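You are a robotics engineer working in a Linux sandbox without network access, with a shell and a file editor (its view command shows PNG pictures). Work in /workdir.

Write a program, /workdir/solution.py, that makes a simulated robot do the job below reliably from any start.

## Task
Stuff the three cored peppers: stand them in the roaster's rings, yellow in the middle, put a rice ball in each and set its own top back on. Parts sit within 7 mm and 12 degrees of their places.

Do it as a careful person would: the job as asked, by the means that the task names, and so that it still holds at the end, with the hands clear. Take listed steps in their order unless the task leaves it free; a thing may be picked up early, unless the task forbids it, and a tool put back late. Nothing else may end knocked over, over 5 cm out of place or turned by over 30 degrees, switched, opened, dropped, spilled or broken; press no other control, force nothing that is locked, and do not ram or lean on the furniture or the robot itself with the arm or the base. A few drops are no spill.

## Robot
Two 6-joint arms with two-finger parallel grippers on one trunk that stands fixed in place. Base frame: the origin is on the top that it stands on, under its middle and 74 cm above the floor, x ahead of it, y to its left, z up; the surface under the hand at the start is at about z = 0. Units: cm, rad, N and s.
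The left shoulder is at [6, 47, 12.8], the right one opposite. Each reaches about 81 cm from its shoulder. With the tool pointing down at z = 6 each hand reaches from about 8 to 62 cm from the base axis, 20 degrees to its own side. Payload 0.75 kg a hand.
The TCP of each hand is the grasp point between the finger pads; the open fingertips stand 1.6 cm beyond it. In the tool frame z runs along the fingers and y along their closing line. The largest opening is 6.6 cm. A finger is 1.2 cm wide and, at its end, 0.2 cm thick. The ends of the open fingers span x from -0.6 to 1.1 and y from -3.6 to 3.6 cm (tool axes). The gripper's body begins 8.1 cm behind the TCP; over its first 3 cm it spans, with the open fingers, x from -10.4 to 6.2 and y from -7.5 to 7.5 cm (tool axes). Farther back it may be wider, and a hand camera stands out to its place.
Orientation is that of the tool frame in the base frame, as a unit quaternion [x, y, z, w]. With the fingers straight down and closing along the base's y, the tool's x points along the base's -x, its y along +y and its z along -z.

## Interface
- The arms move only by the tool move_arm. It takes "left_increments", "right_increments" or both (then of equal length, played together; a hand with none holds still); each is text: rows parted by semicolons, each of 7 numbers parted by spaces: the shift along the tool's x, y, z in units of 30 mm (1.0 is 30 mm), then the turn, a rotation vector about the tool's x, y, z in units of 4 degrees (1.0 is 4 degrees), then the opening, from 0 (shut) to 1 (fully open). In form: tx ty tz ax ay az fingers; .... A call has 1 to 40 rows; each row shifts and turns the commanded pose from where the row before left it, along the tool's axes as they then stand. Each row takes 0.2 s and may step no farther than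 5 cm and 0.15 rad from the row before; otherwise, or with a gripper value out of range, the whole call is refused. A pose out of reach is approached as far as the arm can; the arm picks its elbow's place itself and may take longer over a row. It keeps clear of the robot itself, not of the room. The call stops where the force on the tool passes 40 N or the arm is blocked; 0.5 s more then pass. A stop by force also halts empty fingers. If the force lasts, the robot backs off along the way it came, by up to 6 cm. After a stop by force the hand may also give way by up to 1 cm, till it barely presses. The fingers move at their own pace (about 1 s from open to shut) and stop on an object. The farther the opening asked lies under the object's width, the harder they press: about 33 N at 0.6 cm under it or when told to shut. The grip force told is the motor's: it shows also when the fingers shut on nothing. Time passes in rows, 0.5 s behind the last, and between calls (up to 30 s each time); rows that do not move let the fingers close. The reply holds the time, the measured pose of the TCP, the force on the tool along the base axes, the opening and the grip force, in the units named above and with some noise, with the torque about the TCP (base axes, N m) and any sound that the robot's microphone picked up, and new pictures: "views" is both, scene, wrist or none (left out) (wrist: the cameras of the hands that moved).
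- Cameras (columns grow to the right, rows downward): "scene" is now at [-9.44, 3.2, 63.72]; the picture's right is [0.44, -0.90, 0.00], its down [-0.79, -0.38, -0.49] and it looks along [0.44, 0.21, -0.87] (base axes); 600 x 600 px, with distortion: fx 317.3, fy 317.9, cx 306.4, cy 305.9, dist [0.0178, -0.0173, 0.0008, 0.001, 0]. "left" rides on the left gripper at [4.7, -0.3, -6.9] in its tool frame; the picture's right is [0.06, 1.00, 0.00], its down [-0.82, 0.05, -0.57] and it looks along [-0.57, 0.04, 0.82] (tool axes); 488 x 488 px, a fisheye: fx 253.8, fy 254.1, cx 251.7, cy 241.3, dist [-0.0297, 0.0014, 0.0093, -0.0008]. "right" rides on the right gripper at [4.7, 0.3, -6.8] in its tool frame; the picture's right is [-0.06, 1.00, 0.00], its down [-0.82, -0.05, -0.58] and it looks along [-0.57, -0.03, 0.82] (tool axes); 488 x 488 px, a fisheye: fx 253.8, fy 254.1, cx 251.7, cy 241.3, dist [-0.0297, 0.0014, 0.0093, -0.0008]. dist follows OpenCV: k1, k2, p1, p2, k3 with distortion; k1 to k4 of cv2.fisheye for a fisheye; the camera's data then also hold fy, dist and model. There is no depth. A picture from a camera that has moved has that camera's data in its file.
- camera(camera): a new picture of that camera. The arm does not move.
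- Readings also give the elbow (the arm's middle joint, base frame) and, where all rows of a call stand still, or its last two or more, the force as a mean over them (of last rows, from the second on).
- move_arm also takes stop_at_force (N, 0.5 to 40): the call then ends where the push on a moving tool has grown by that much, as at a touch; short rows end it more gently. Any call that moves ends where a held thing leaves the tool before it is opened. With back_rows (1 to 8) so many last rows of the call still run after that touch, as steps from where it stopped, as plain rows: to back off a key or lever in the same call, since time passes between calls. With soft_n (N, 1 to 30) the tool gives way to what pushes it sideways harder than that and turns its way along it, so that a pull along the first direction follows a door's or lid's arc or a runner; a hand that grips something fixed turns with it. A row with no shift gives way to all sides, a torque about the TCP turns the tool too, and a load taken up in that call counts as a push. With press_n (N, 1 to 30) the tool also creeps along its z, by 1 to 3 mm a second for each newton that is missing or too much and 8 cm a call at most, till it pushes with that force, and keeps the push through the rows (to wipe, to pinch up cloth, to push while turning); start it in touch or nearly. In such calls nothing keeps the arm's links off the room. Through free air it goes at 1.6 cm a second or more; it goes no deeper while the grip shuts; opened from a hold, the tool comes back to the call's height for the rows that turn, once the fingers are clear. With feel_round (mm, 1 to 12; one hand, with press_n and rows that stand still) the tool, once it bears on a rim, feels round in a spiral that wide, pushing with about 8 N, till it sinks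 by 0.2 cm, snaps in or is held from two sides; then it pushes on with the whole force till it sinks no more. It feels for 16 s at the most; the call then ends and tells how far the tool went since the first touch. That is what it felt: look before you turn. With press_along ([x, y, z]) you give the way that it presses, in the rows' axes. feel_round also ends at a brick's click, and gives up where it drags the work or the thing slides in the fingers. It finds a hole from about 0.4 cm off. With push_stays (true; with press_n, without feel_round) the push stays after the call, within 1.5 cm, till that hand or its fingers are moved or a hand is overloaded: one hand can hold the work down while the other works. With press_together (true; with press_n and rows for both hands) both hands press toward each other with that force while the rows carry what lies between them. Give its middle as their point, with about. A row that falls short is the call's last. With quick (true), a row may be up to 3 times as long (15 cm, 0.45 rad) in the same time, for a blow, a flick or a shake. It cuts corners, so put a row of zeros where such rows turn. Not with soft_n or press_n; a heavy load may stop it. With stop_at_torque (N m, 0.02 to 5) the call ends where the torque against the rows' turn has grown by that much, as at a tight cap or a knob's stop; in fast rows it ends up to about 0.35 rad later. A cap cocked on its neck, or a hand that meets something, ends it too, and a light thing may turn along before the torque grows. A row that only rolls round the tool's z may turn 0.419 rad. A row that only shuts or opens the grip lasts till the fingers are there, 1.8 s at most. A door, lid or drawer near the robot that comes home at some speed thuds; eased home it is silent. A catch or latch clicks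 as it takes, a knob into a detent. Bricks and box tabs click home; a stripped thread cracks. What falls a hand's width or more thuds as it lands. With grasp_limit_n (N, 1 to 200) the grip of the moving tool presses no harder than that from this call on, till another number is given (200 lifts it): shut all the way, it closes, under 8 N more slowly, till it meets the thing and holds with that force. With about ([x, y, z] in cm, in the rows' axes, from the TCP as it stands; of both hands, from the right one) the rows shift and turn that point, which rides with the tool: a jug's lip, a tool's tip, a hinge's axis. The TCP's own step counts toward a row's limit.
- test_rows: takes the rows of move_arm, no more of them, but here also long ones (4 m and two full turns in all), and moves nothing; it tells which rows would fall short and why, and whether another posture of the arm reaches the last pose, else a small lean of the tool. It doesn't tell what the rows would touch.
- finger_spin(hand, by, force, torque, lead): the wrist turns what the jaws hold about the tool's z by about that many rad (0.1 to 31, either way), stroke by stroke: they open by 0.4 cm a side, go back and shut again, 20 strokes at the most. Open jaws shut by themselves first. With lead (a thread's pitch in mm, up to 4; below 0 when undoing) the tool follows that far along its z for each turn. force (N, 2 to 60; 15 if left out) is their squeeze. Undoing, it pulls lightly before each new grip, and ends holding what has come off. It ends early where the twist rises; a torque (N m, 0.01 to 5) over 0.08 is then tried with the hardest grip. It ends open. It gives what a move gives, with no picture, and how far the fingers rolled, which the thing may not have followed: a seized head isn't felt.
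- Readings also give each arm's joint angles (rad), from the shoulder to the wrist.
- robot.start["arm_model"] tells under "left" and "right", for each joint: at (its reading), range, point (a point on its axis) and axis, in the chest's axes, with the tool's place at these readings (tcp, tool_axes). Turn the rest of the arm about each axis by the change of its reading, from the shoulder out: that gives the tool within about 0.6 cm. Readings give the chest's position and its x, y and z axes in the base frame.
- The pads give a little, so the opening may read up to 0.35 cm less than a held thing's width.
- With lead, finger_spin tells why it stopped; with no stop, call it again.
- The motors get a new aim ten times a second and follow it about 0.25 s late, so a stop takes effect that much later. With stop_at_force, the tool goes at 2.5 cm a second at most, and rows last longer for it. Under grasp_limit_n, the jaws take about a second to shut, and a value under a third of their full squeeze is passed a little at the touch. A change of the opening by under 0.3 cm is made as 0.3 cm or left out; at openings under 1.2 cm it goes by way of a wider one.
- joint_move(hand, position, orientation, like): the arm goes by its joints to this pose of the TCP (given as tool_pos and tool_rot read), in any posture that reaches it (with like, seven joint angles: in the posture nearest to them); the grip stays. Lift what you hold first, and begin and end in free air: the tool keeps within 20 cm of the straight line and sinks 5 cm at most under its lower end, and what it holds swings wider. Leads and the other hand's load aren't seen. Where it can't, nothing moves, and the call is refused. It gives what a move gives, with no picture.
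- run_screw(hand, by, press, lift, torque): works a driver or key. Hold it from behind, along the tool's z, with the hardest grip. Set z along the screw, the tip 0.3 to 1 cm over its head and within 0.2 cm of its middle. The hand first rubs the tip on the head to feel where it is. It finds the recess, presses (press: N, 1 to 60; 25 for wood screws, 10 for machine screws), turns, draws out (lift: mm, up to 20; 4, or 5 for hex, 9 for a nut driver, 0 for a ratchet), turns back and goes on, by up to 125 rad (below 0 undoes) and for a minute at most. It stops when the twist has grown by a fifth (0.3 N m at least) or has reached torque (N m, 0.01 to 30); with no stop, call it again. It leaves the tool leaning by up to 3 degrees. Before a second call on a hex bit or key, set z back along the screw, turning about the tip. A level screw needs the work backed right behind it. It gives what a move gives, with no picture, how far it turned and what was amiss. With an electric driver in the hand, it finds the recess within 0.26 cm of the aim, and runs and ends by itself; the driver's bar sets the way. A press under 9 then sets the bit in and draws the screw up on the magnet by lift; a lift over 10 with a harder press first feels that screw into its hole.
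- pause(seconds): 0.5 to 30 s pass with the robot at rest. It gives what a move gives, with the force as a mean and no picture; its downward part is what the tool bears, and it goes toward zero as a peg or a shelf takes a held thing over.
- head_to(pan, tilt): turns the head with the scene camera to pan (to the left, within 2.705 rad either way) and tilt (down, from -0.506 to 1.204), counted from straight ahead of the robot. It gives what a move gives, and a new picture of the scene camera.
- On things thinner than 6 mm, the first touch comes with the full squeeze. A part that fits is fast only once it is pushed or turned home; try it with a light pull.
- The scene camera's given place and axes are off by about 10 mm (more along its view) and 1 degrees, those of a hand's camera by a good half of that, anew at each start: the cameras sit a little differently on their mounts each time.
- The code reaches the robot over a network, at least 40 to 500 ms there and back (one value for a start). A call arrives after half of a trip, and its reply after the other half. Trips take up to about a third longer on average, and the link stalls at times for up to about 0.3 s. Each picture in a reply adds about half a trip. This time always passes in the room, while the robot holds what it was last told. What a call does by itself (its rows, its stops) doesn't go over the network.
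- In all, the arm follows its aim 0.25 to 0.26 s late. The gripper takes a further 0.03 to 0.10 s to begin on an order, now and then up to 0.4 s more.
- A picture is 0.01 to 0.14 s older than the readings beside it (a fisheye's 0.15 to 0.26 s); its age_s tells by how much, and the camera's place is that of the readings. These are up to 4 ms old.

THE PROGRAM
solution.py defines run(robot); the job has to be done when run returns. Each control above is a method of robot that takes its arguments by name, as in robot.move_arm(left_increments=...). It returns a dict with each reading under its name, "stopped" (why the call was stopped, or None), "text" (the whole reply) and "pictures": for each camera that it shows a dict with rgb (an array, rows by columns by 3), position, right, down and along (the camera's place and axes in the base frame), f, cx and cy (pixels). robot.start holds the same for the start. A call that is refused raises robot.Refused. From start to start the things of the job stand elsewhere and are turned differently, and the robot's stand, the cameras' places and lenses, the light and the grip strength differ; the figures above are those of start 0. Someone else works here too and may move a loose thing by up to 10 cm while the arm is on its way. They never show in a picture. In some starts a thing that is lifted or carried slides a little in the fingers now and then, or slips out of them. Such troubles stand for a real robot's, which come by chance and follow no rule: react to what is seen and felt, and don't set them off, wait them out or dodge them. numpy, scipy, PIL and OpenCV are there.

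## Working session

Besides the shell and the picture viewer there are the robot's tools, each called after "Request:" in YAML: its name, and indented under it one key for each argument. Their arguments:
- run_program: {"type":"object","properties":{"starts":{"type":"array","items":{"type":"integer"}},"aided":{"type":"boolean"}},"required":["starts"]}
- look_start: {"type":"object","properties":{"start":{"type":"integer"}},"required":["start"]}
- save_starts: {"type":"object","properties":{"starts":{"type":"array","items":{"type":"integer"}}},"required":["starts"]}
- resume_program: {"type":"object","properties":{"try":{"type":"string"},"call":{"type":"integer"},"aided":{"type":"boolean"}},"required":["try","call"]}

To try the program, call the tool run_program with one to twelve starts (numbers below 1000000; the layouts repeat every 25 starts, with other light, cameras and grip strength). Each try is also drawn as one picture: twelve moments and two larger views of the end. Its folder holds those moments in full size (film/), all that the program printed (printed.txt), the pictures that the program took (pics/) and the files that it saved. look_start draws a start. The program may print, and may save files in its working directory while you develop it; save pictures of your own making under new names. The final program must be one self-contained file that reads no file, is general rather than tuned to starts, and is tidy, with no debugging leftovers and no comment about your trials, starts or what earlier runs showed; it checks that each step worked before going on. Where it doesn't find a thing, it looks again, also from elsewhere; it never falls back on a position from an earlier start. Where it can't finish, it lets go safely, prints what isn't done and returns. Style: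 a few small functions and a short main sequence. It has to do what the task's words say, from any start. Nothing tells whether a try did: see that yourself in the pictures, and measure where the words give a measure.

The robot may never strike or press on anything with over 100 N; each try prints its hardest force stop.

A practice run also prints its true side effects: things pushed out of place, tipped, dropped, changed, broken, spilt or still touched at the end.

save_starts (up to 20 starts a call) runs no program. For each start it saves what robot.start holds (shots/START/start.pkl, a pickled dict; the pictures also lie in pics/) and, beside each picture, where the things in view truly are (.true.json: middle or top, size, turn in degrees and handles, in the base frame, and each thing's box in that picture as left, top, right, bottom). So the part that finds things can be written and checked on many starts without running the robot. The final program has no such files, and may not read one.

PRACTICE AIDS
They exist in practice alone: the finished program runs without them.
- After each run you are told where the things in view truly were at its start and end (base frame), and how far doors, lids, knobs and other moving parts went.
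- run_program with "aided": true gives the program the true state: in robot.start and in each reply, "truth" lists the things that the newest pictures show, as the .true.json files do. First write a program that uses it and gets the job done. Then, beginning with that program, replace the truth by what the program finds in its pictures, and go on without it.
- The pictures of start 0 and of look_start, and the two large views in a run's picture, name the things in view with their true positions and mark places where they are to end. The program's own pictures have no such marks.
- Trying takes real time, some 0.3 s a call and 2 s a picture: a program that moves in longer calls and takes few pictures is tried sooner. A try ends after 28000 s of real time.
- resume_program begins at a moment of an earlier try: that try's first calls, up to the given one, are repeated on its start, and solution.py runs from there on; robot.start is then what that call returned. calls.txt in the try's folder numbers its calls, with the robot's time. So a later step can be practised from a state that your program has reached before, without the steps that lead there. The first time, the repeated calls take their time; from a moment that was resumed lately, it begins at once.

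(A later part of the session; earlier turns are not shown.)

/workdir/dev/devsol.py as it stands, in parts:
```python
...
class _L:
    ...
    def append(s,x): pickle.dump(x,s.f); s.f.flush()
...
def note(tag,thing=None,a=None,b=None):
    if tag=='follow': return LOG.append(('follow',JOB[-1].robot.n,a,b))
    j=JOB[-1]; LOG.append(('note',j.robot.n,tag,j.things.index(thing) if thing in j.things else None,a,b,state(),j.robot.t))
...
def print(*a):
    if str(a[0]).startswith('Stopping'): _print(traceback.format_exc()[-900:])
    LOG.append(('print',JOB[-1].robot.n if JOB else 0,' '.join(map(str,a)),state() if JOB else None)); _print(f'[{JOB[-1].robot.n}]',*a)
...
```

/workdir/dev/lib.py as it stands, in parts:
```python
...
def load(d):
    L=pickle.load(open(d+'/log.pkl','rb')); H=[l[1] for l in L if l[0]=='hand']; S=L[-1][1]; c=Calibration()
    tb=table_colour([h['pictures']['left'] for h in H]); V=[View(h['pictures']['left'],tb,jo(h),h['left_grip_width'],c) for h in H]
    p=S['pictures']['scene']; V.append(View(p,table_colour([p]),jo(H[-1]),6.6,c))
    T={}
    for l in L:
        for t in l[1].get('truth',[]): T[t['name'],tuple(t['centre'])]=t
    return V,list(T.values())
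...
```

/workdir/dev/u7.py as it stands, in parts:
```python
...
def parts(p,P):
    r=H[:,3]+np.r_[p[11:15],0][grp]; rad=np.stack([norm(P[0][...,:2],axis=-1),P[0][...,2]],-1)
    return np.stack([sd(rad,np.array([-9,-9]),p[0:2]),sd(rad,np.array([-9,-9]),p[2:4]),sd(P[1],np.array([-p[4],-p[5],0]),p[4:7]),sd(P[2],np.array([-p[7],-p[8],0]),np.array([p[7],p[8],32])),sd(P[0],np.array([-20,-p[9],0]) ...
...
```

Request:
run_program:
  starts: [80,81,82,83,84,85,86,87,88,89]

```text
start 80: the program ran to its end; ended at 1079 s after 364 calls; force stops 0; side effects: none; picture: runs/023_start80/film.png
truly, at the start (base frame, cm): pepper roaster middle [39.0, 14.6, 1.6], turned -68.0 degrees; cored red pepper middle [48.1, 39.3, 3.8], turned 84.0 degrees; rice ball middle [32.8, -9.3, 2.3], turned -84.0 degrees; red pepper top middle [29.4, 46.6, 3.0], turned 41.0 degrees; cored yellow pepper middle [19.6, 20.2, 2.8], turned -8.0 degrees; rice ball middle [39.7, -7.6, 2.3], turned -14.0 degrees; yellow pepper top middle [15.1, 31.2, 2.0], turned 144.0 degrees; cored green pepper middle [42.8, 46.9, 3.8], turned 175.0 degrees; rice ball middle [46.8, -7.9, 2.3], turned 56.0 degrees; green pepper top middle [64.8, 49.0, 2.0], turned -20.0 degrees; oblong plate middle [39.7, -8.1, 0.6], turned -84.0 degrees; red pepper wedge middle [30.0, -25.8, 2.3], turned -110.0 degrees; green pepper wedge middle [37.4, -25.6, 2.3], turned 110.0 degrees; bamboo chopping board middle [38.3, 46.0, 0.5], turned -89.0 degrees; yellow pepper wedge middle [44.9, -25.8, 2.3], turned -65.0 degrees; small white chopping board middle [37.3, -29.6, 0.5], turned -90.0 degrees
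truly, at the end (base frame, cm): pepper roaster middle [39.0, 14.6, 1.6], turned -68.0 degrees; cored red pepper middle [35.7, 22.1, 3.2], turned 111.0 degrees; red pepper top middle [35.7, 22.1, 7.9], turned 22.0 degrees; cored yellow pepper middle [38.7, 14.6, 3.2], turned 22.0 degrees; yellow pepper top middle [38.7, 14.8, 7.9], turned 114.0 degrees; cored green pepper middle [42.2, 7.0, 3.2], turned 114.0 degrees; green pepper top middle [42.4, 7.0, 7.9], turned -64.0 degrees; green pepper wedge middle [29.8, -33.4, 2.3], turned -75.0 degrees; orange pepper wedge middle [37.3, -33.6, 2.3], turned 70.0 degrees; bamboo chopping board middle [38.3, 46.0, 0.5], turned -89.0 degrees; freezer caddy middle [35.8, -52.1, 1.1], turned -90.0 degrees; green pepper wedge middle [45.1, -33.2, 2.3], turned -120.0 degrees; small white chopping board middle [37.3, -29.6, 0.5], turned -90.0 degrees; red pepper wedge middle [30.0, -25.8, 2.3], turned -110.0 degrees; green pepper wedge middle [37.4, -25.6, 2.3], turned 110.0 degrees; leaflet middle [63.2, 13.9, 13.3], turned -90.0 degrees
Looking again: the green top is not where it was
Done.

start 81: the program ran to its end; ended at 1063 s after 330 calls; force stops 0; side effects: none; picture: runs/023_start81/film.png
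truly, at the start (base frame, cm): pepper roaster middle [34.7, 10.9, 1.6], turned -170.0 degrees; cored red pepper middle [56.5, 43.4, 2.7], turned -69.0 degrees; rice ball middle [17.2, -8.9, 2.3], turned -78.0 degrees; red pepper top middle [42.0, 24.5, 2.0], turned 126.0 degrees; cored yellow pepper middle [31.9, 40.6, 3.8], turned 171.0 degrees; rice ball middle [23.8, -6.5, 2.3], turned -8.0 degrees; yellow pepper top middle [12.9, 19.5, 2.0], turned -93.0 degrees; cored green pepper middle [31.2, 24.4, 2.8], turned 146.0 degrees; rice ball middle [30.9, -6.0, 2.3], turned 62.0 degrees; green pepper top middle [38.0, 54.5, 2.5], turned -135.0 degrees; oblong plate middle [24.0, -6.9, 0.6], turned -78.0 degrees; bamboo chopping board middle [36.6, 42.7, 0.5], turned -89.0 degrees; red pepper wedge middle [30.0, -25.8, 2.3], turned -110.0 degrees; green pepper wedge middle [37.4, -25.6, 2.3], turned 110.0 degrees; yellow pepper wedge middle [44.9, -25.8, 2.3], turned -65.0 degrees; leaflet middle [60.6, 8.8, 13.3], turned -90.0 degrees
truly, at the end (base frame, cm): pepper roaster middle [34.7, 10.9, 1.6], turned -170.0 degrees; cored red pepper middle [26.7, 9.5, 3.2], turned 11.0 degrees; red pepper top middle [26.6, 9.7, 7.9], turned 102.0 degrees; cored yellow pepper middle [34.7, 10.9, 3.2], turned 99.0 degrees; yellow pepper top middle [34.8, 11.0, 7.9], turned -80.0 degrees; cored green pepper middle [42.7, 12.3, 3.2], turned 98.0 degrees; green pepper top middle [42.7, 12.4, 7.9], turned 99.0 degrees; bamboo chopping board middle [36.6, 42.7, 0.5], turned -89.0 degrees; green pepper wedge middle [29.7, -33.4, 2.3], turned -75.0 degrees; orange pepper wedge middle [37.2, -33.6, 2.3], turned 70.0 degrees; freezer caddy middle [35.8, -52.1, 1.1], turned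 -90.0 degrees; green pepper wedge middle [45.1, -33.2, 2.3], turned -120.0 degrees; red pepper wedge middle [30.0, -25.8, 2.3], turned -110.0 degrees; small white chopping board middle [37.3, -29.6, 0.5], turned -90.0 degrees; green pepper wedge middle [37.4, -25.6, 2.3], turned 110.0 degrees; yellow pepper wedge middle [44.9, -25.8, 2.3], turned -65.0 degrees
Looking again: the roaster is not where it was
Done.

start 82: the program ran to its end; ended at 837 s after 318 calls; force stops 0; side effects: none; picture: runs/023_start82/film.png
truly, at the start (base frame, cm): pepper roaster middle [32.4, 19.6, 1.6], turned -157.0 degrees; cored red pepper middle [24.4, 44.0, 3.8], turned -58.0 degrees; rice ball middle [28.2, -1.4, 2.3], turned -87.0 degrees; red pepper top middle [46.8, 59.3, 2.0], turned -75.0 degrees; cored yellow pepper middle [11.0, 29.0, 2.8], turned -52.0 degrees; rice ball middle [35.2, -0.1, 2.3], turned -17.0 degrees; yellow pepper top middle [35.0, 48.9, 3.0], turned 0.0 degrees; cored green pepper middle [24.9, 58.7, 2.8], turned -102.0 degrees; rice ball middle [42.2, -0.7, 2.3], turned 53.0 degrees; green pepper top middle [55.7, 45.0, 2.0], turned -129.0 degrees; freezer caddy middle [35.8, -47.1, 1.1], turned -90.0 degrees; leaflet middle [63.2, -47.1, 13.3], turned -90.0 degrees; orange pepper wedge middle [37.3, -28.6, 2.3], turned 70.0 degrees; mixed pepper tub middle [43.3, -65.6, 2.7], turned -90.0 degrees; green pepper wedge middle [45.1, -28.2, 2.3], turned -120.0 degrees; green pepper tub middle [29.8, -65.6, 2.7], turned -90.0 degrees
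truly, at the end (base frame, cm): pepper roaster middle [32.4, 19.7, 1.6], turned -158.0 degrees; cored red pepper middle [40.0, 22.8, 3.2], turned -70.0 degrees; red pepper top middle [39.9, 22.7, 7.9], turned -70.0 degrees; cored yellow pepper middle [32.3, 19.7, 3.2], turned -69.0 degrees; yellow pepper top middle [32.3, 19.5, 7.9], turned 22.0 degrees; cored green pepper middle [24.9, 16.7, 3.2], turned -156.0 degrees; green pepper top middle [25.0, 16.6, 7.9], turned 107.0 degrees; bamboo chopping board middle [35.0, 44.3, 0.5], turned -90.0 degrees; freezer caddy middle [35.8, -47.1, 1.1], turned -90.0 degrees; green pepper wedge middle [29.8, -28.4, 2.3], turned -75.0 degrees; orange pepper wedge middle [37.3, -28.6, 2.3], turned 70.0 degrees; leaflet middle [61.7, 15.0, 13.3], turned -90.0 degrees; green pepper wedge middle [45.1, -28.2, 2.3], turned -120.0 degrees; small white chopping board middle [37.3, -24.6, 0.5], turned -90.0 degrees; red pepper wedge middle [30.0, -20.8, 2.3], turned -110.0 degrees; green pepper wedge middle [37.4, -20.6, 2.3], turned 110.0 degrees
Looking again: the yellow top is not where it was
Done.

start 83: the program ran to its end; ended at 697 s after 285 calls; force stops 0; side effects: none; picture: runs/023_start83/film.png
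truly, at the start (base frame, cm): pepper roaster middle [32.7, 29.3, 1.6], turned 0.0 degrees; cored red pepper middle [59.8, 50.5, 2.8], turned -96.0 degrees; rice ball middle [30.7, -3.1, 2.3], turned -97.0 degrees; red pepper top middle [32.6, 17.6, 2.0], turned -2.0 degrees; cored yellow pepper middle [42.5, 13.4, 2.8], turned 44.0 degrees; rice ball middle [37.8, -2.9, 2.3], turned -27.0 degrees; yellow pepper top middle [22.0, 45.8, 3.0], turned 158.0 degrees; cored green pepper middle [39.5, 59.9, 3.0], turned 21.0 degrees; rice ball middle [44.6, -4.8, 2.3], turned 43.0 degrees; green pepper top middle [45.0, 51.9, 3.0], turned 82.0 degrees; freezer caddy middle [35.8, -47.1, 1.1], turned -90.0 degrees; leaflet middle [63.2, -47.1, 13.3], turned -90.0 degrees; orange pepper wedge middle [37.3, -28.6, 2.3], turned 70.0 degrees; mixed pepper tub middle [43.3, -65.6, 2.7], turned -90.0 degrees; green pepper wedge middle [45.1, -28.2, 2.3], turned -120.0 degrees; green pepper wedge middle [29.8, -28.4, 2.3], turned -75.0 degrees
truly, at the end (base frame, cm): pepper roaster middle [32.7, 29.3, 1.6], turned 0.0 degrees; cored red pepper middle [40.8, 29.2, 3.2], turned 180.0 degrees; red pepper top middle [40.7, 29.3, 7.9], turned 4.0 degrees; cored yellow pepper middle [32.4, 29.2, 3.2], turned 89.0 degrees; yellow pepper top middle [32.3, 29.3, 7.9], turned 83.0 degrees; cored green pepper middle [24.5, 29.4, 3.2], turned -1.0 degrees; green pepper top middle [24.4, 29.4, 7.9], turned 0.0 degrees; freezer caddy middle [35.8, -47.1, 1.1], turned -90.0 degrees; leaflet middle [62.6, 20.0, 13.3], turned -91.0 degrees; green pepper wedge middle [29.8, -28.4, 2.3], turned -75.0 degrees; bamboo chopping board middle [35.6, 48.6, 0.5], turned -98.0 degrees; orange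 pepper wedge middle [37.3, -28.6, 2.3], turned 70.0 degrees; green pepper wedge middle [45.1, -28.2, 2.3], turned -120.0 degrees; small white chopping board middle [37.3, -24.6, 0.5], turned -90.0 degrees; red pepper wedge middle [30.0, -20.8, 2.3], turned -110.0 degrees; green pepper wedge middle [37.4, -20.6, 2.3], turned 110.0 degrees
Done.

start 84: the program ran to its end; ended at 786 s after 317 calls; force stops 0; side effects: none; picture: runs/023_start84/film.png
truly, at the start (base frame, cm): pepper roaster middle [32.0, 15.5, 1.6], turned -90.0 degrees; cored red pepper middle [42.4, 25.9, 2.8], turned -166.0 degrees; rice ball middle [18.2, -6.2, 2.3], turned -92.0 degrees; red pepper top middle [13.2, 14.4, 2.0], turned 133.0 degrees; cored yellow pepper middle [24.3, 41.8, 3.8], turned -105.0 degrees; rice ball middle [25.2, -5.5, 2.3], turned -22.0 degrees; yellow pepper top middle [32.8, 42.2, 3.0], turned -21.0 degrees; cored green pepper middle [43.1, 55.1, 2.8], turned 61.0 degrees; rice ball middle [32.2, -6.8, 2.3], turned 48.0 degrees; green pepper top middle [21.2, 25.0, 2.0], turned 176.0 degrees; oblong plate middle [25.2, -6.0, 0.6], turned -92.0 degrees; bamboo chopping board middle [32.8, 42.1, 0.5], turned -90.0 degrees; green pepper wedge middle [32.4, -25.6, 2.3], turned 110.0 degrees; red pepper wedge middle [25.0, -25.8, 2.3], turned -110.0 degrees; leaflet middle [58.2, 13.9, 13.3], turned -90.0 degrees; yellow pepper wedge middle [39.9, -25.8, 2.3], turned -65.0 degrees
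truly, at the end (base frame, cm): pepper roaster middle [32.0, 15.5, 1.6], turned -90.0 degrees; cored red pepper middle [31.7, 7.3, 3.2], turned 179.0 degrees; red pepper top middle [31.5, 7.3, 7.9], turned 178.0 degrees; cored yellow pepper middle [32.1, 15.5, 3.2], turned 180.0 degrees; yellow pepper top middle [32.1, 15.6, 7.9], turned -90.0 degrees; cored green pepper middle [32.1, 23.8, 3.2], turned 89.0 degrees; green pepper top middle [32.1, 23.8, 7.9], turned 180.0 degrees; orange pepper wedge middle [32.2, -33.6, 2.3], turned 70.0 degrees; bamboo chopping board middle [32.8, 42.1, 0.5], turned -90.0 degrees; green pepper wedge middle [24.7, -33.4, 2.3], turned -75.0 degrees; leaflet middle [58.2, 13.9, 13.3], turned -90.0 degrees; green pepper wedge middle [40.1, -33.2, 2.3], turned -120.0 degrees; freezer caddy middle [30.8, -52.1, 1.1], turned -90.0 degrees; small white chopping board middle [32.3, -29.6, 0.5], turned -90.0 degrees; green pepper wedge middle [32.4, -25.6, 2.3], turned 110.0 degrees; red pepper wedge middle [25.0, -25.8, 2.3], turned -110.0 degrees
Looking again: the red top is not where it was
Done.

start 85: the program ran to its end; ended at 1023 s after 342 calls; force stops 0; side effects: none; picture: runs/023_start85/film.png
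truly, at the start (base frame, cm): pepper roaster middle [39.2, 19.6, 1.6], turned -96.0 degrees; cored red pepper middle [40.7, 41.2, 3.8], turned 120.0 degrees; rice ball middle [26.3, -8.1, 2.3], turned -79.0 degrees; red pepper top middle [29.5, 51.8, 3.0], turned -90.0 degrees; cored yellow pepper middle [21.6, 25.8, 2.8], turned 150.0 degrees; rice ball middle [33.0, -5.8, 2.3], turned -9.0 degrees; yellow pepper top middle [38.3, 51.9, 3.0], turned 0.0 degrees; cored green pepper middle [18.2, 55.1, 2.8], turned 29.0 degrees; rice ball middle [40.0, -5.4, 2.3], turned 61.0 degrees; green pepper top middle [64.6, 47.5, 2.0], turned -128.0 degrees; freezer caddy middle [35.8, -47.1, 1.1], turned -90.0 degrees; leaflet middle [63.2, -47.1, 13.3], turned -90.0 degrees; orange pepper wedge middle [37.3, -28.6, 2.3], turned 70.0 degrees; mixed pepper tub middle [43.3, -65.6, 2.7], turned -90.0 degrees; green pepper wedge middle [45.1, -28.2, 2.3], turned -120.0 degrees; green pepper tub middle [29.8, -65.6, 2.7], turned -90.0 degrees
truly, at the end (base frame, cm): pepper roaster middle [39.2, 19.6, 1.6], turned -96.0 degrees; cored red pepper middle [40.1, 27.8, 3.2], turned 83.0 degrees; red pepper top middle [40.4, 27.8, 7.9], turned -97.0 degrees; cored yellow pepper middle [39.0, 19.6, 3.2], turned 173.0 degrees; yellow pepper top middle [38.9, 19.6, 7.9], turned -9.0 degrees; cored green pepper middle [38.4, 11.5, 3.2], turned -7.0 degrees; green pepper top middle [38.4, 11.6, 7.9], turned 173.0 degrees; freezer caddy middle [35.8, -47.1, 1.1], turned -90.0 degrees; bamboo chopping board middle [38.3, 47.3, 0.5], turned -90.0 degrees; green pepper wedge middle [29.8, -28.4, 2.3], turned -75.0 degrees; orange pepper wedge middle [37.3, -28.6, 2.3], turned 70.0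 degrees; leaflet middle [63.2, 18.9, 13.3], turned -90.0 degrees; green pepper wedge middle [45.1, -28.2, 2.3], turned -120.0 degrees; small white chopping board middle [37.3, -24.6, 0.5], turned -90.0 degrees; red pepper wedge middle [30.0, -20.8, 2.3], turned -110.0 degrees; green pepper wedge middle [37.4, -20.6, 2.3], turned 110.0 degrees
Looking again: the green top is not where it was
Done.

start 86: the program ran to its end; ended at 831 s after 311 calls; force stops 0; side effects: none; picture: runs/023_start86/film.png
truly, at the start (base frame, cm): pepper roaster middle [27.4, 21.9, 1.6], turned 9.0 degrees; cored red pepper middle [32.4, 36.7, 3.8], turned 161.0 degrees; rice ball middle [21.8, -12.5, 2.3], turned -75.0 degrees; red pepper top middle [19.2, 48.0, 3.0], turned 144.0 degrees; cored yellow pepper middle [29.0, 3.9, 2.8], turned 98.0 degrees; rice ball middle [28.3, -9.7, 2.3], turned -5.0 degrees; yellow pepper top middle [57.3, 41.1, 2.0], turned 54.0 degrees; cored green pepper middle [34.7, 53.4, 2.8], turned -65.0 degrees; rice ball middle [35.3, -8.9, 2.3], turned 65.0 degrees; green pepper top middle [46.5, 50.8, 2.5], turned -108.0 degrees; oblong plate middle [28.5, -10.2, 0.6], turned -75.0 degrees; bamboo chopping board middle [30.8, 42.0, 0.5], turned -96.0 degrees; green pepper wedge middle [32.4, -25.6, 2.3], turned 110.0 degrees; yellow pepper wedge middle [39.9, -25.8, 2.3], turned -65.0 degrees; leaflet middle [58.1, 12.9, 13.3], turned -90.0 degrees; red pepper wedge middle [25.0, -25.8, 2.3], turned -110.0 degrees
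truly, at the end (base frame, cm): pepper roaster middle [27.4, 21.9, 1.6], turned 9.0 degrees; cored red pepper middle [19.3, 20.6, 3.2], turned 99.0 degrees; red pepper top middle [19.3, 20.7, 7.9], turned 2.0 degrees; cored yellow pepper middle [27.4, 22.2, 3.2], turned 98.0 degrees; yellow pepper top middle [27.5, 22.2, 7.9], turned -82.0 degrees; cored green pepper middle [35.4, 23.1, 3.2], turned -81.0 degrees; green pepper top middle [35.4, 23.0, 7.9], turned -171.0 degrees; orange pepper wedge middle [32.2, -33.6, 2.3], turned 70.0 degrees; bamboo chopping board middle [30.8, 42.0, 0.5], turned -96.0 degrees; green pepper wedge middle [24.7, -33.4, 2.3], turned -75.0 degrees; green pepper wedge middle [40.1, -33.2, 2.3], turned -120.0 degrees; freezer caddy middle [30.8, -52.1, 1.1], turned -90.0 degrees; small white chopping board middle [32.3, -29.6, 0.5], turned -90.0 degrees; leaflet middle [58.1, 12.9, 13.3], turned -90.0 degrees; green pepper wedge middle [32.4, -25.6, 2.3], turned 110.0 degrees; red pepper wedge middle [25.0, -25.8, 2.3], turned -110.0 degrees
Done.

start 87: the program ran to its end; ended at 924 s after 354 calls; force stops 0; side effects: none; picture: runs/023_start87/film.png
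truly, at the start (base frame, cm): pepper roaster middle [35.8, 28.5, 1.6], turned -12.0 degrees; cored red pepper middle [47.8, 68.5, 2.8], turned -41.0 degrees; rice ball middle [20.7, 9.2, 2.3], turned -120.0 degrees; red pepper top middle [19.0, 57.4, 3.0], turned 21.0 degrees; cored yellow pepper middle [20.4, 42.7, 2.8], turned -174.0 degrees; rice ball middle [27.3, 6.6, 2.3], turned -50.0 degrees; yellow pepper top middle [40.8, 43.1, 2.0], turned 150.0 degrees; cored green pepper middle [58.2, 59.9, 2.8], turned 4.0 degrees; rice ball middle [32.8, 2.2, 2.3], turned 20.0 degrees; green pepper top middle [40.3, 53.3, 3.0], turned -95.0 degrees; mixed pepper tub middle [43.3, -55.6, 2.7], turned -90.0 degrees; freezer caddy middle [35.8, -37.1, 1.1], turned -90.0 degrees; green pepper tub middle [29.8, -55.6, 2.7], turned -90.0 degrees; leaflet middle [63.2, -37.1, 13.3], turned -90.0 degrees; orange pepper wedge middle [37.3, -18.6, 2.3], turned 70.0 degrees; green pepper wedge middle [45.1, -18.2, 2.3], turned -120.0 degrees
truly, at the end (base frame, cm): pepper roaster middle [35.9, 28.5, 1.6], turned -12.0 degrees; cored red pepper middle [43.8, 26.9, 3.2], turned -12.0 degrees; red pepper top middle [43.8, 26.9, 7.9], turned -13.0 degrees; cored yellow pepper middle [35.8, 28.5, 3.2], turned 167.0 degrees; yellow pepper top middle [35.9, 28.7, 7.9], turned 73.0 degrees; cored green pepper middle [27.9, 30.3, 3.2], turned -102.0 degrees; green pepper top middle [27.8, 30.3, 7.9], turned -102.0 degrees; leaflet middle [62.9, 31.5, 13.3], turned -89.0 degrees; freezer caddy middle [35.8, -37.1, 1.1], turned -90.0 degrees; green pepper tub middle [29.8, -55.6, 2.7], turned -90.0 degrees; mixed pepper tub middle [43.3, -55.6, 2.7], turned -90.0 degrees; green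 pepper wedge middle [29.8, -18.4, 2.3], turned -75.0 degrees; orange pepper wedge middle [37.3, -18.6, 2.3], turned 70.0 degrees; oblong plate middle [27.0, 6.1, 0.6], turned -120.0 degrees; leaflet middle [63.2, -37.1, 13.3], turned -90.0 degrees; green pepper wedge middle [45.1, -18.2, 2.3], turned -120.0 degrees
Looking again: the arm stopped: stopped in row 12 (left hand): the held thing left the tool; the commanded pose is now the measured one
Done.

start 88: the program ran to its end; ended at 730 s after 290 calls; force stops 0; side effects: none; picture: runs/023_start88/film.png
truly, at the start (base frame, cm): pepper roaster middle [31.2, 16.2, 1.6], turned -89.0 degrees; cored red pepper middle [51.5, 44.8, 2.8], turned -97.0 degrees; rice ball middle [14.3, -10.7, 2.3], turned -77.0 degrees; red pepper top middle [18.2, 33.6, 2.7], turned 87.0 degrees; cored yellow pepper middle [10.9, 17.3, 2.8], turned 153.0 degrees; rice ball middle [20.8, -8.1, 2.3], turned -7.0 degrees; yellow pepper top middle [33.8, 37.9, 3.0], turned 179.0 degrees; cored green pepper middle [25.9, 56.8, 2.8], turned 133.0 degrees; rice ball middle [27.9, -7.4, 2.3], turned 63.0 degrees; green pepper top middle [43.1, 25.5, 2.0], turned 39.0 degrees; oblong plate middle [21.0, -8.6, 0.6], turned -77.0 degrees; bamboo chopping board middle [32.8, 42.1, 0.5], turned -90.0 degrees; leaflet middle [58.2, 13.9, 13.3], turned -90.0 degrees; green pepper wedge middle [32.4, -25.6, 2.3], turned 110.0 degrees; yellow pepper wedge middle [39.9, -25.8, 2.3], turned -65.0 degrees; red pepper wedge middle [25.0, -25.8, 2.3], turned -110.0 degrees
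truly, at the end (base frame, cm): pepper roaster middle [31.2, 16.2, 1.6], turned -89.0 degrees; cored red pepper middle [31.1, 8.2, 3.2], turned 180.0 degrees; red pepper top middle [31.2, 8.3, 7.9], turned 90.0 degrees; cored yellow pepper middle [31.3, 16.4, 3.2], turned -178.0 degrees; yellow pepper top middle [31.3, 16.1, 7.9], turned -176.0 degrees; cored green pepper middle [31.2, 24.5, 3.2], turned 90.0 degrees; green pepper top middle [31.1, 24.4, 7.9], turned -2.0 degrees; bamboo chopping board middle [32.8, 42.1, 0.5], turned -90.0 degrees; orange pepper wedge middle [32.2, -33.6, 2.3], turned 70.0 degrees; green pepper wedge middle [24.7, -33.4, 2.3], turned -75.0 degrees; green pepper wedge middle [40.1, -33.2, 2.3], turned -120.0 degrees; leaflet middle [58.2, 13.9, 13.3], turned -90.0 degrees; freezer caddy middle [30.8, -52.1, 1.1], turned -90.0 degrees; small white chopping board middle [32.3, -29.6, 0.5], turned -90.0 degrees; green pepper wedge middle [32.4, -25.6, 2.3], turned 110.0 degrees; red pepper wedge middle [25.0, -25.8, 2.3], turned -110.0 degrees
Done.

start 89: the program ran to its end; ended at 848 s after 324 calls; force stops 0; side effects: none; picture: runs/023_start89/film.png
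truly, at the start (base frame, cm): pepper roaster middle [25.2, 19.4, 1.6], turned -6.0 degrees; cored red pepper middle [29.8, 61.6, 2.6], turned -96.0 degrees; rice ball middle [26.2, -7.1, 2.3], turned -80.0 degrees; red pepper top middle [19.2, 45.0, 2.6], turned -79.0 degrees; cored yellow pepper middle [46.3, 23.9, 2.8], turned 49.0 degrees; rice ball middle [32.9, -5.0, 2.3], turned -10.0 degrees; yellow pepper top middle [19.3, 33.0, 2.0], turned 88.0 degrees; cored green pepper middle [44.9, 41.6, 3.8], turned -164.0 degrees; rice ball middle [39.9, -4.7, 2.3], turned 60.0 degrees; green pepper top middle [45.9, 54.3, 3.0], turned 19.0 degrees; freezer caddy middle [35.8, -47.1, 1.1], turned -90.0 degrees; bamboo chopping board middle [34.3, 48.6, 0.5], turned -83.0 degrees; leaflet middle [63.2, -47.1, 13.3], turned -90.0 degrees; orange pepper wedge middle [37.3, -28.6, 2.3], turned 70.0 degrees; mixed pepper tub middle [43.3, -65.6, 2.7], turned -90.0 degrees; green pepper wedge middle [45.1, -28.2, 2.3], turned -120.0 degrees
truly, at the end (base frame, cm): pepper roaster middle [25.2, 19.4, 1.6], turned -6.0 degrees; cored red pepper middle [33.4, 18.8, 3.2], turned 85.0 degrees; red pepper top middle [33.5, 18.8, 7.9], turned -96.0 degrees; cored yellow pepper middle [25.1, 19.7, 3.2], turned -7.0 degrees; yellow pepper top middle [25.2, 19.6, 7.9], turned 80.0 degrees; cored green pepper middle [17.0, 20.6, 3.2], turned 84.0 degrees; green pepper top middle [17.1, 20.6, 7.9], turned -7.0 degrees; freezer caddy middle [35.8, -47.1, 1.1], turned -90.0 degrees; green pepper wedge middle [29.8, -28.4, 2.3], turned -75.0 degrees; orange pepper wedge middle [37.3, -28.6, 2.3], turned 70.0 degrees; bamboo chopping board middle [34.3, 48.6, 0.5], turned -83.0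 degrees; leaflet middle [62.5, 14.2, 13.3], turned -91.0 degrees; green pepper wedge middle [45.1, -28.2, 2.3], turned -120.0 degrees; small white chopping board middle [37.3, -24.6, 0.5], turned -90.0 degrees; red pepper wedge middle [30.0, -20.8, 2.3], turned -110.0 degrees; green pepper wedge middle [37.4, -20.6, 2.3], turned 110.0 degrees
Looking again: the roaster is not where it was
Done.
```

```bash
cd /workdir; ls runs/023_start80; wc -l solution.py; grep -c "note(\|pickle\|open(" solution.py; md5sum solution.py runs/023_start80/solution.py 2>/dev/null
cat > dev/judge.py <<'EOF'
import numpy as np
def judge(n,ro,*parts):
    x,y,a=ro; d=np.array([np.cos(np.radians(a)),np.sin(np.radians(a))]); q=lambda t:abs((t+45)%90-45); P=[];T=[];A=[];R=[]
    for k,(p,t) in enumerate(zip(parts[::2],parts[1::2])):
        rings=[np.array([x,y])+s*8.22*d for s in ([0] if k==1 else [-1,1])]
        P.append(min(np.hypot(*(r-p[:2])) for r in rings)); T.append(np.hypot(p[0]-t[0],p[1]-t[1])); R.append(min(np.hypot(*(r-t[:2])) for r in rings)); A+= [q(p[2]-a),q(t[2]-p[2]),q(t[2]-a)]
    print(n,f'pepper-ring {10*max(P):.1f} mm, top-pepper {10*max(T):.1f} mm, top-ring {10*max(R):.1f} mm, turn {max(A):.0f} deg')
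if __name__=='__main__':
  judge(80,(39,14.6,-68),(35.7,22.1,111),(35.7,22.1,22),(38.7,14.6,22),(38.7,14.8,114),(42.2,7,114),(42.4,7,-64))
  judge(81,(34.7,10.9,-170),(26.7,9.5,11),(26.6,9.7,102),(34.7,10.9,99),(34.8,11,-80),(42.7,12.3,98),(42.7,12.4,99))
  judge(82,(32.4,19.7,-158),(40,22.8,-70),(39.9,22.7,-70),(32.3,19.7,-69),(32.3,19.5,22),(24.9,16.7,-156),(25,16.6,107))
  judge(83,(32.7,29.3,0),(40.8,29.2,180),(40.7,29.3,4),(32.4,29.2,89),(32.3,29.3,83),(24.5,29.4,-1),(24.4,29.4,0))
  judge(84,(32,15.5,-90),(31.7,7.3,179),(31.5,7.3,178),(32.1,15.5,180),(32.1,15.6,-90),(32.1,23.8,89),(32.1,23.8,180))
  judge(85,(39.2,19.6,-96),(40.1,27.8,83),(40.4,27.8,-97),(39,19.6,173),(38.9,19.6,-9),(38.4,11.5,-7),(38.4,11.6,173))
  judge(86,(27.4,21.9,9),(19.3,20.6,99),(19.3,20.7,2),(27.4,22.2,98),(27.5,22.2,-82),(35.4,23.1,-81),(35.4,23,-171))
  judge(87,(35.9,28.5,-12),(43.8,26.9,-12),(43.8,26.9,-13),(35.8,28.5,167),(35.9,28.7,73),(27.9,30.3,-102),(27.8,30.3,-102))
  judge(88,(31.2,16.2,-89),(31.1,8.2,180),(31.2,8.3,90),(31.3,16.4,-178),(31.3,16.1,-176),(31.2,24.5,90),(31.1,24.4,-2))
  judge(89,(25.2,19.4,-6),(33.4,18.8,85),(33.5,18.8,-96),(25.1,19.7,-7),(25.2,19.6,80),(17,20.6,84),(17.1,20.6,-7))
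EOF
python dev/judge.py; cp solution.py dev/final_023.py; cp -r dev/src dev/src_v6; ls runs/023_start81/pics | wc -l; ls runs/023_start81/film
```

```text
calls.txt
film
film.png
pics
printed.txt
solution.py
1768 solution.py
0
3b08eca7e9d00965e006485b99521680  solution.py
3b08eca7e9d00965e006485b99521680  runs/023_start80/solution.py
80 pepper-ring 3.0 mm, top-pepper 2.0 mm, top-ring 3.6 mm, turn 4 deg
81 pepper-ring 1.0 mm, top-pepper 2.2 mm, top-ring 2.3 mm, turn 2 deg
82 pepper-ring 1.5 mm, top-pepper 2.0 mm, top-ring 2.2 mm, turn 7 deg
83 pepper-ring 3.2 mm, top-pepper 1.4 mm, top-ring 4.0 mm, turn 7 deg
84 pepper-ring 3.0 mm, top-pepper 2.0 mm, top-ring 5.0 mm, turn 2 deg
85 pepper-ring 2.0 mm, top-pepper 3.0 mm, top-ring 3.4 mm, turn 3 deg
86 pepper-ring 3.0 mm, top-pepper 1.0 mm, top-ring 3.2 mm, turn 7 deg
87 pepper-ring 1.8 mm, top-pepper 2.2 mm, top-ring 2.0 mm, turn 5 deg
88 pepper-ring 3.3 mm, top-pepper 3.0 mm, top-ring 3.5 mm, turn 3 deg
89 pepper-ring 3.4 mm, top-pepper 1.4 mm, top-ring 3.5 mm, turn 4 deg
226
00_0s.png
01_46s.png
02_80s.png
03_148s.png
04_194s.png
05_281s.png
06_333s.png
07_471s.png
08_589s.png
09_813s.png
10_952s.png
11_1063s.png
```

View /workdir/runs/023_start87/film.png

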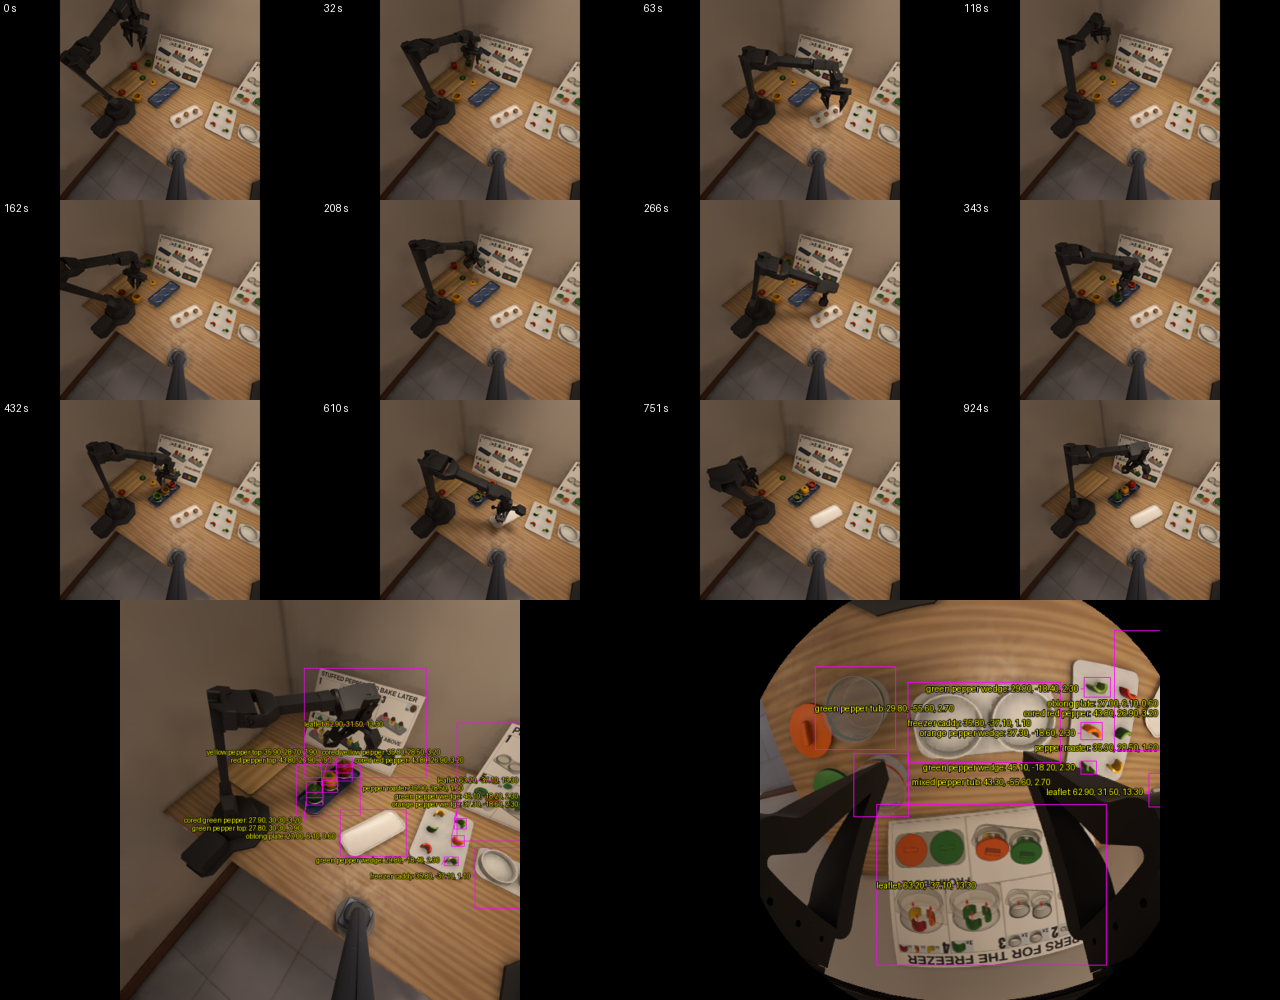

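```bash
cd /workdir/runs; head -3 023_start87/calls.txt | cut -c1-200; grep -n -i "left the tool" 023_start87/calls.txt | cut -c1-250; ls 023_start87/pics | head -8; for s in 80 81 82 83 84 85 86 87 88 89; do echo -n "$s: "; grep "grasp_limit" 023_start$s/calls.txt | sed -E 's/^ *([0-9]+).*grasp_limit_n[^0-9]*([0-9]+).*/\1(\2)/' | tr '\n' ' '; echo -n " scene: "; ls 023_start$s/pics | grep "scene.png" | cut -c1-3 | tr '\n' ' '; echo; done
```

```text
1 1.1 s joint_move
2 2.0 s joint_move
3 8.4 s move_arm
000_left.json
000_left.png
000_right.json
000_right.png
000_scene.json
000_scene.png
005_left.json
005_left.png
80:  scene: 000 038 344 370 
81:  scene: 000 039 110 
82:  scene: 000 038 258 
83:  scene: 000 038 
84:  scene: 000 038 290 
85:  scene: 000 039 320 348 
86:  scene: 000 038 
87:  scene: 000 038 080 
88:  scene: 000 038 
89:  scene: 000 038 165 
```

```bash
cd /workdir/runs; cat > ../dev/fin.py <<'EOF'
# contact sheets for a final-build run: hand pictures in which the eye is above each ring, before the tops go on
import json,glob,sys,cv2,numpy as np
sys.path.insert(0,'/workdir/dev')
from common import proj
RO={80:(39,14.6,-68),81:(34.7,10.9,-170),82:(32.4,19.7,-158),83:(32.7,29.3,0),84:(32,15.5,-90),85:(39.2,19.6,-96),86:(27.4,21.9,9),87:(35.9,28.5,-12),88:(31.2,16.2,-89),89:(25.2,19.4,-6)}
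print(json.load(open('023_start80/pics/005_left.json')).keys())
EOF
python ../dev/fin.py; cat 023_start80/pics/005_left.json | cut -c1-600; ls 023_start87/pics | grep left.png | cut -c1-3 | tr '\n' ' '; python -c "
import cv2;print(cv2.imread('023_start80/film/11_1079s.png').shape)"; ls 023_start80/film
```

```text
dict_keys(['position', 'right', 'down', 'along', 'f', 'cx', 'cy', 'fy', 'dist', 'model', 'age_s'])
{"position": [41.0, 31.63, 27.44], "right": [0.9984, 0.0542, 0.0142], "down": [0.0528, -0.9952, 0.0815], "along": [0.0185, -0.0807, -0.9966], "f": 253.8, "cx": 251.7, "cy": 241.3, "fy": 254.1, "dist": [-0.0297, 0.0014, 0.0093, -0.0008], "model": "fisheye", "age_s": 0.191}
000 005 008 010 013 016 019 022 025 028 031 034 037 042 046 049 054 058 069 072 074 077 079 086 089 093 097 099 102 108 111 117 123 126 130 133 135 140 143 148 152 157 160 162 165 172 174 180 184 188 190 193 195 200 202 207 213 216 219 221 224 230 232 237 244 248 251 253 255 260 262 267 274 277 279 281 287 293 295 300 306 309 311 313 315 322 324 326 332 337 340 343 345 347 353 355 357 362 366 370 372 374 377 383 386 388 390 392 394 (400, 640, 3)
00_0s.png
01_52s.png
02_85s.png
03_137s.png
04_201s.png
05_252s.png
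06_353s.png
07_448s.png
08_615s.png
09_853s.png
10_947s.png
11_1079s.png
```

```bash
cd /workdir/runs; cat > ../dev/fin.py <<'EOF'
import json,glob,sys,cv2,numpy as np
sys.path.insert(0,'/workdir/dev')
from common import proj
RO={80:(39,14.6,-68),81:(34.7,10.9,-170),82:(32.4,19.7,-158),83:(32.7,29.3,0),84:(32,15.5,-90),85:(39.2,19.6,-96),86:(27.4,21.9,9),87:(35.9,28.5,-12),88:(31.2,16.2,-89),89:(25.2,19.4,-6)}
PL={80:(39.7,-8),81:(24,-7),82:(35,0),83:(38,-3),84:(25,-6),85:(33,-6),86:(28,-10),87:(27,6),88:(21,-8),89:(33,-5)}
tiles=[]
for s,(x,y,a) in RO.items():
    F=sorted(glob.glob(f'023_start{s}/pics/*_left.json')); C=[json.load(open(f)) for f in F]
    def aim(c): p,d=np.array(c['position']),np.array(c['along']); return (p+d*(2-p[2])/d[2])[:2]
    k=max(i for i,c in enumerate(C) if c['position'][2]<12.5 and np.hypot(*(np.array(c['position'][:2])-PL[s]))<13 and c['position'][1]<PL[s][1]+9)
    for j in (k+6,):
        im=cv2.convertScaleAbs(cv2.imread(F[j][:-4]+'png'),alpha=1.35); im=cv2.resize(im,(380,380),interpolation=cv2.INTER_AREA)
        cv2.putText(im,f'{s}/{F[j][-13:-10]}',(4,18),0,.6,(255,255,255),2); tiles.append(im)
tiles+=[tiles[0]*0]*2
cv2.imwrite('/workdir/dev/t.png',np.vstack([np.hstack(tiles[i:i+4]) for i in (0,4,8)]))
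EOF
python ../dev/fin.py
```

```text
(no output)
```

View /workdir/dev/t.png

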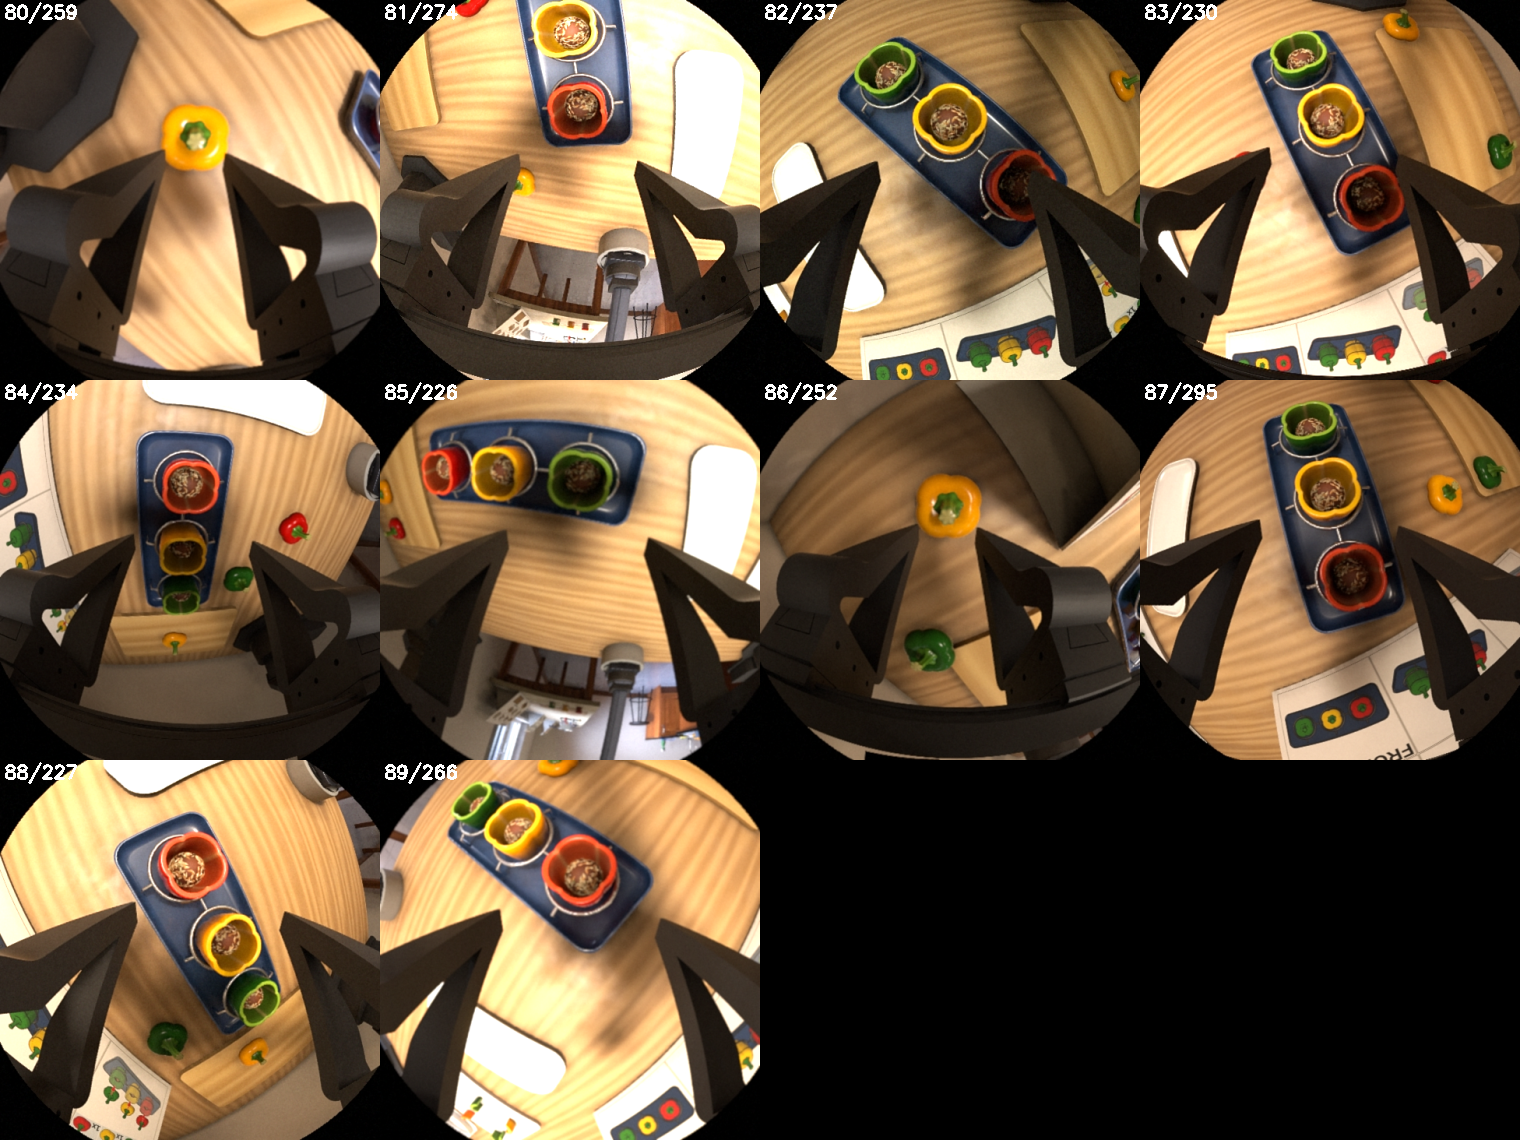

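```bash
cd /workdir/runs; cat > ../dev/fin2.py <<'EOF'
import glob,cv2,numpy as np
def tile(s,n,back):
    F=[f for f in sorted(glob.glob(f'023_start{s}/pics/*_left.png')) if int(f[-12:-9])<=n]; f=F[-1-back]
    im=cv2.resize(cv2.convertScaleAbs(cv2.imread(f),alpha=1.25),(310,310),interpolation=cv2.INTER_AREA); cv2.putText(im,f'{s}/{f[-12:-9]}',(4,18),0,.6,(255,255,255),2); return im
T=[tile(80,259,1),tile(80,259,2),tile(81,274,1),tile(86,252,1),tile(86,252,2),
   tile(80,344,5),tile(82,258,5),tile(84,290,5),tile(85,320,5),tile(81,110,5),
   tile(80,344,4),tile(82,258,4),tile(87,80,5),tile(87,80,4),tile(89,165,5)]
cv2.imwrite('/workdir/dev/t.png',np.vstack([np.hstack(T[i:i+5]) for i in (0,5,10)]))
EOF
python ../dev/fin2.py
```

```text
(no output)
```

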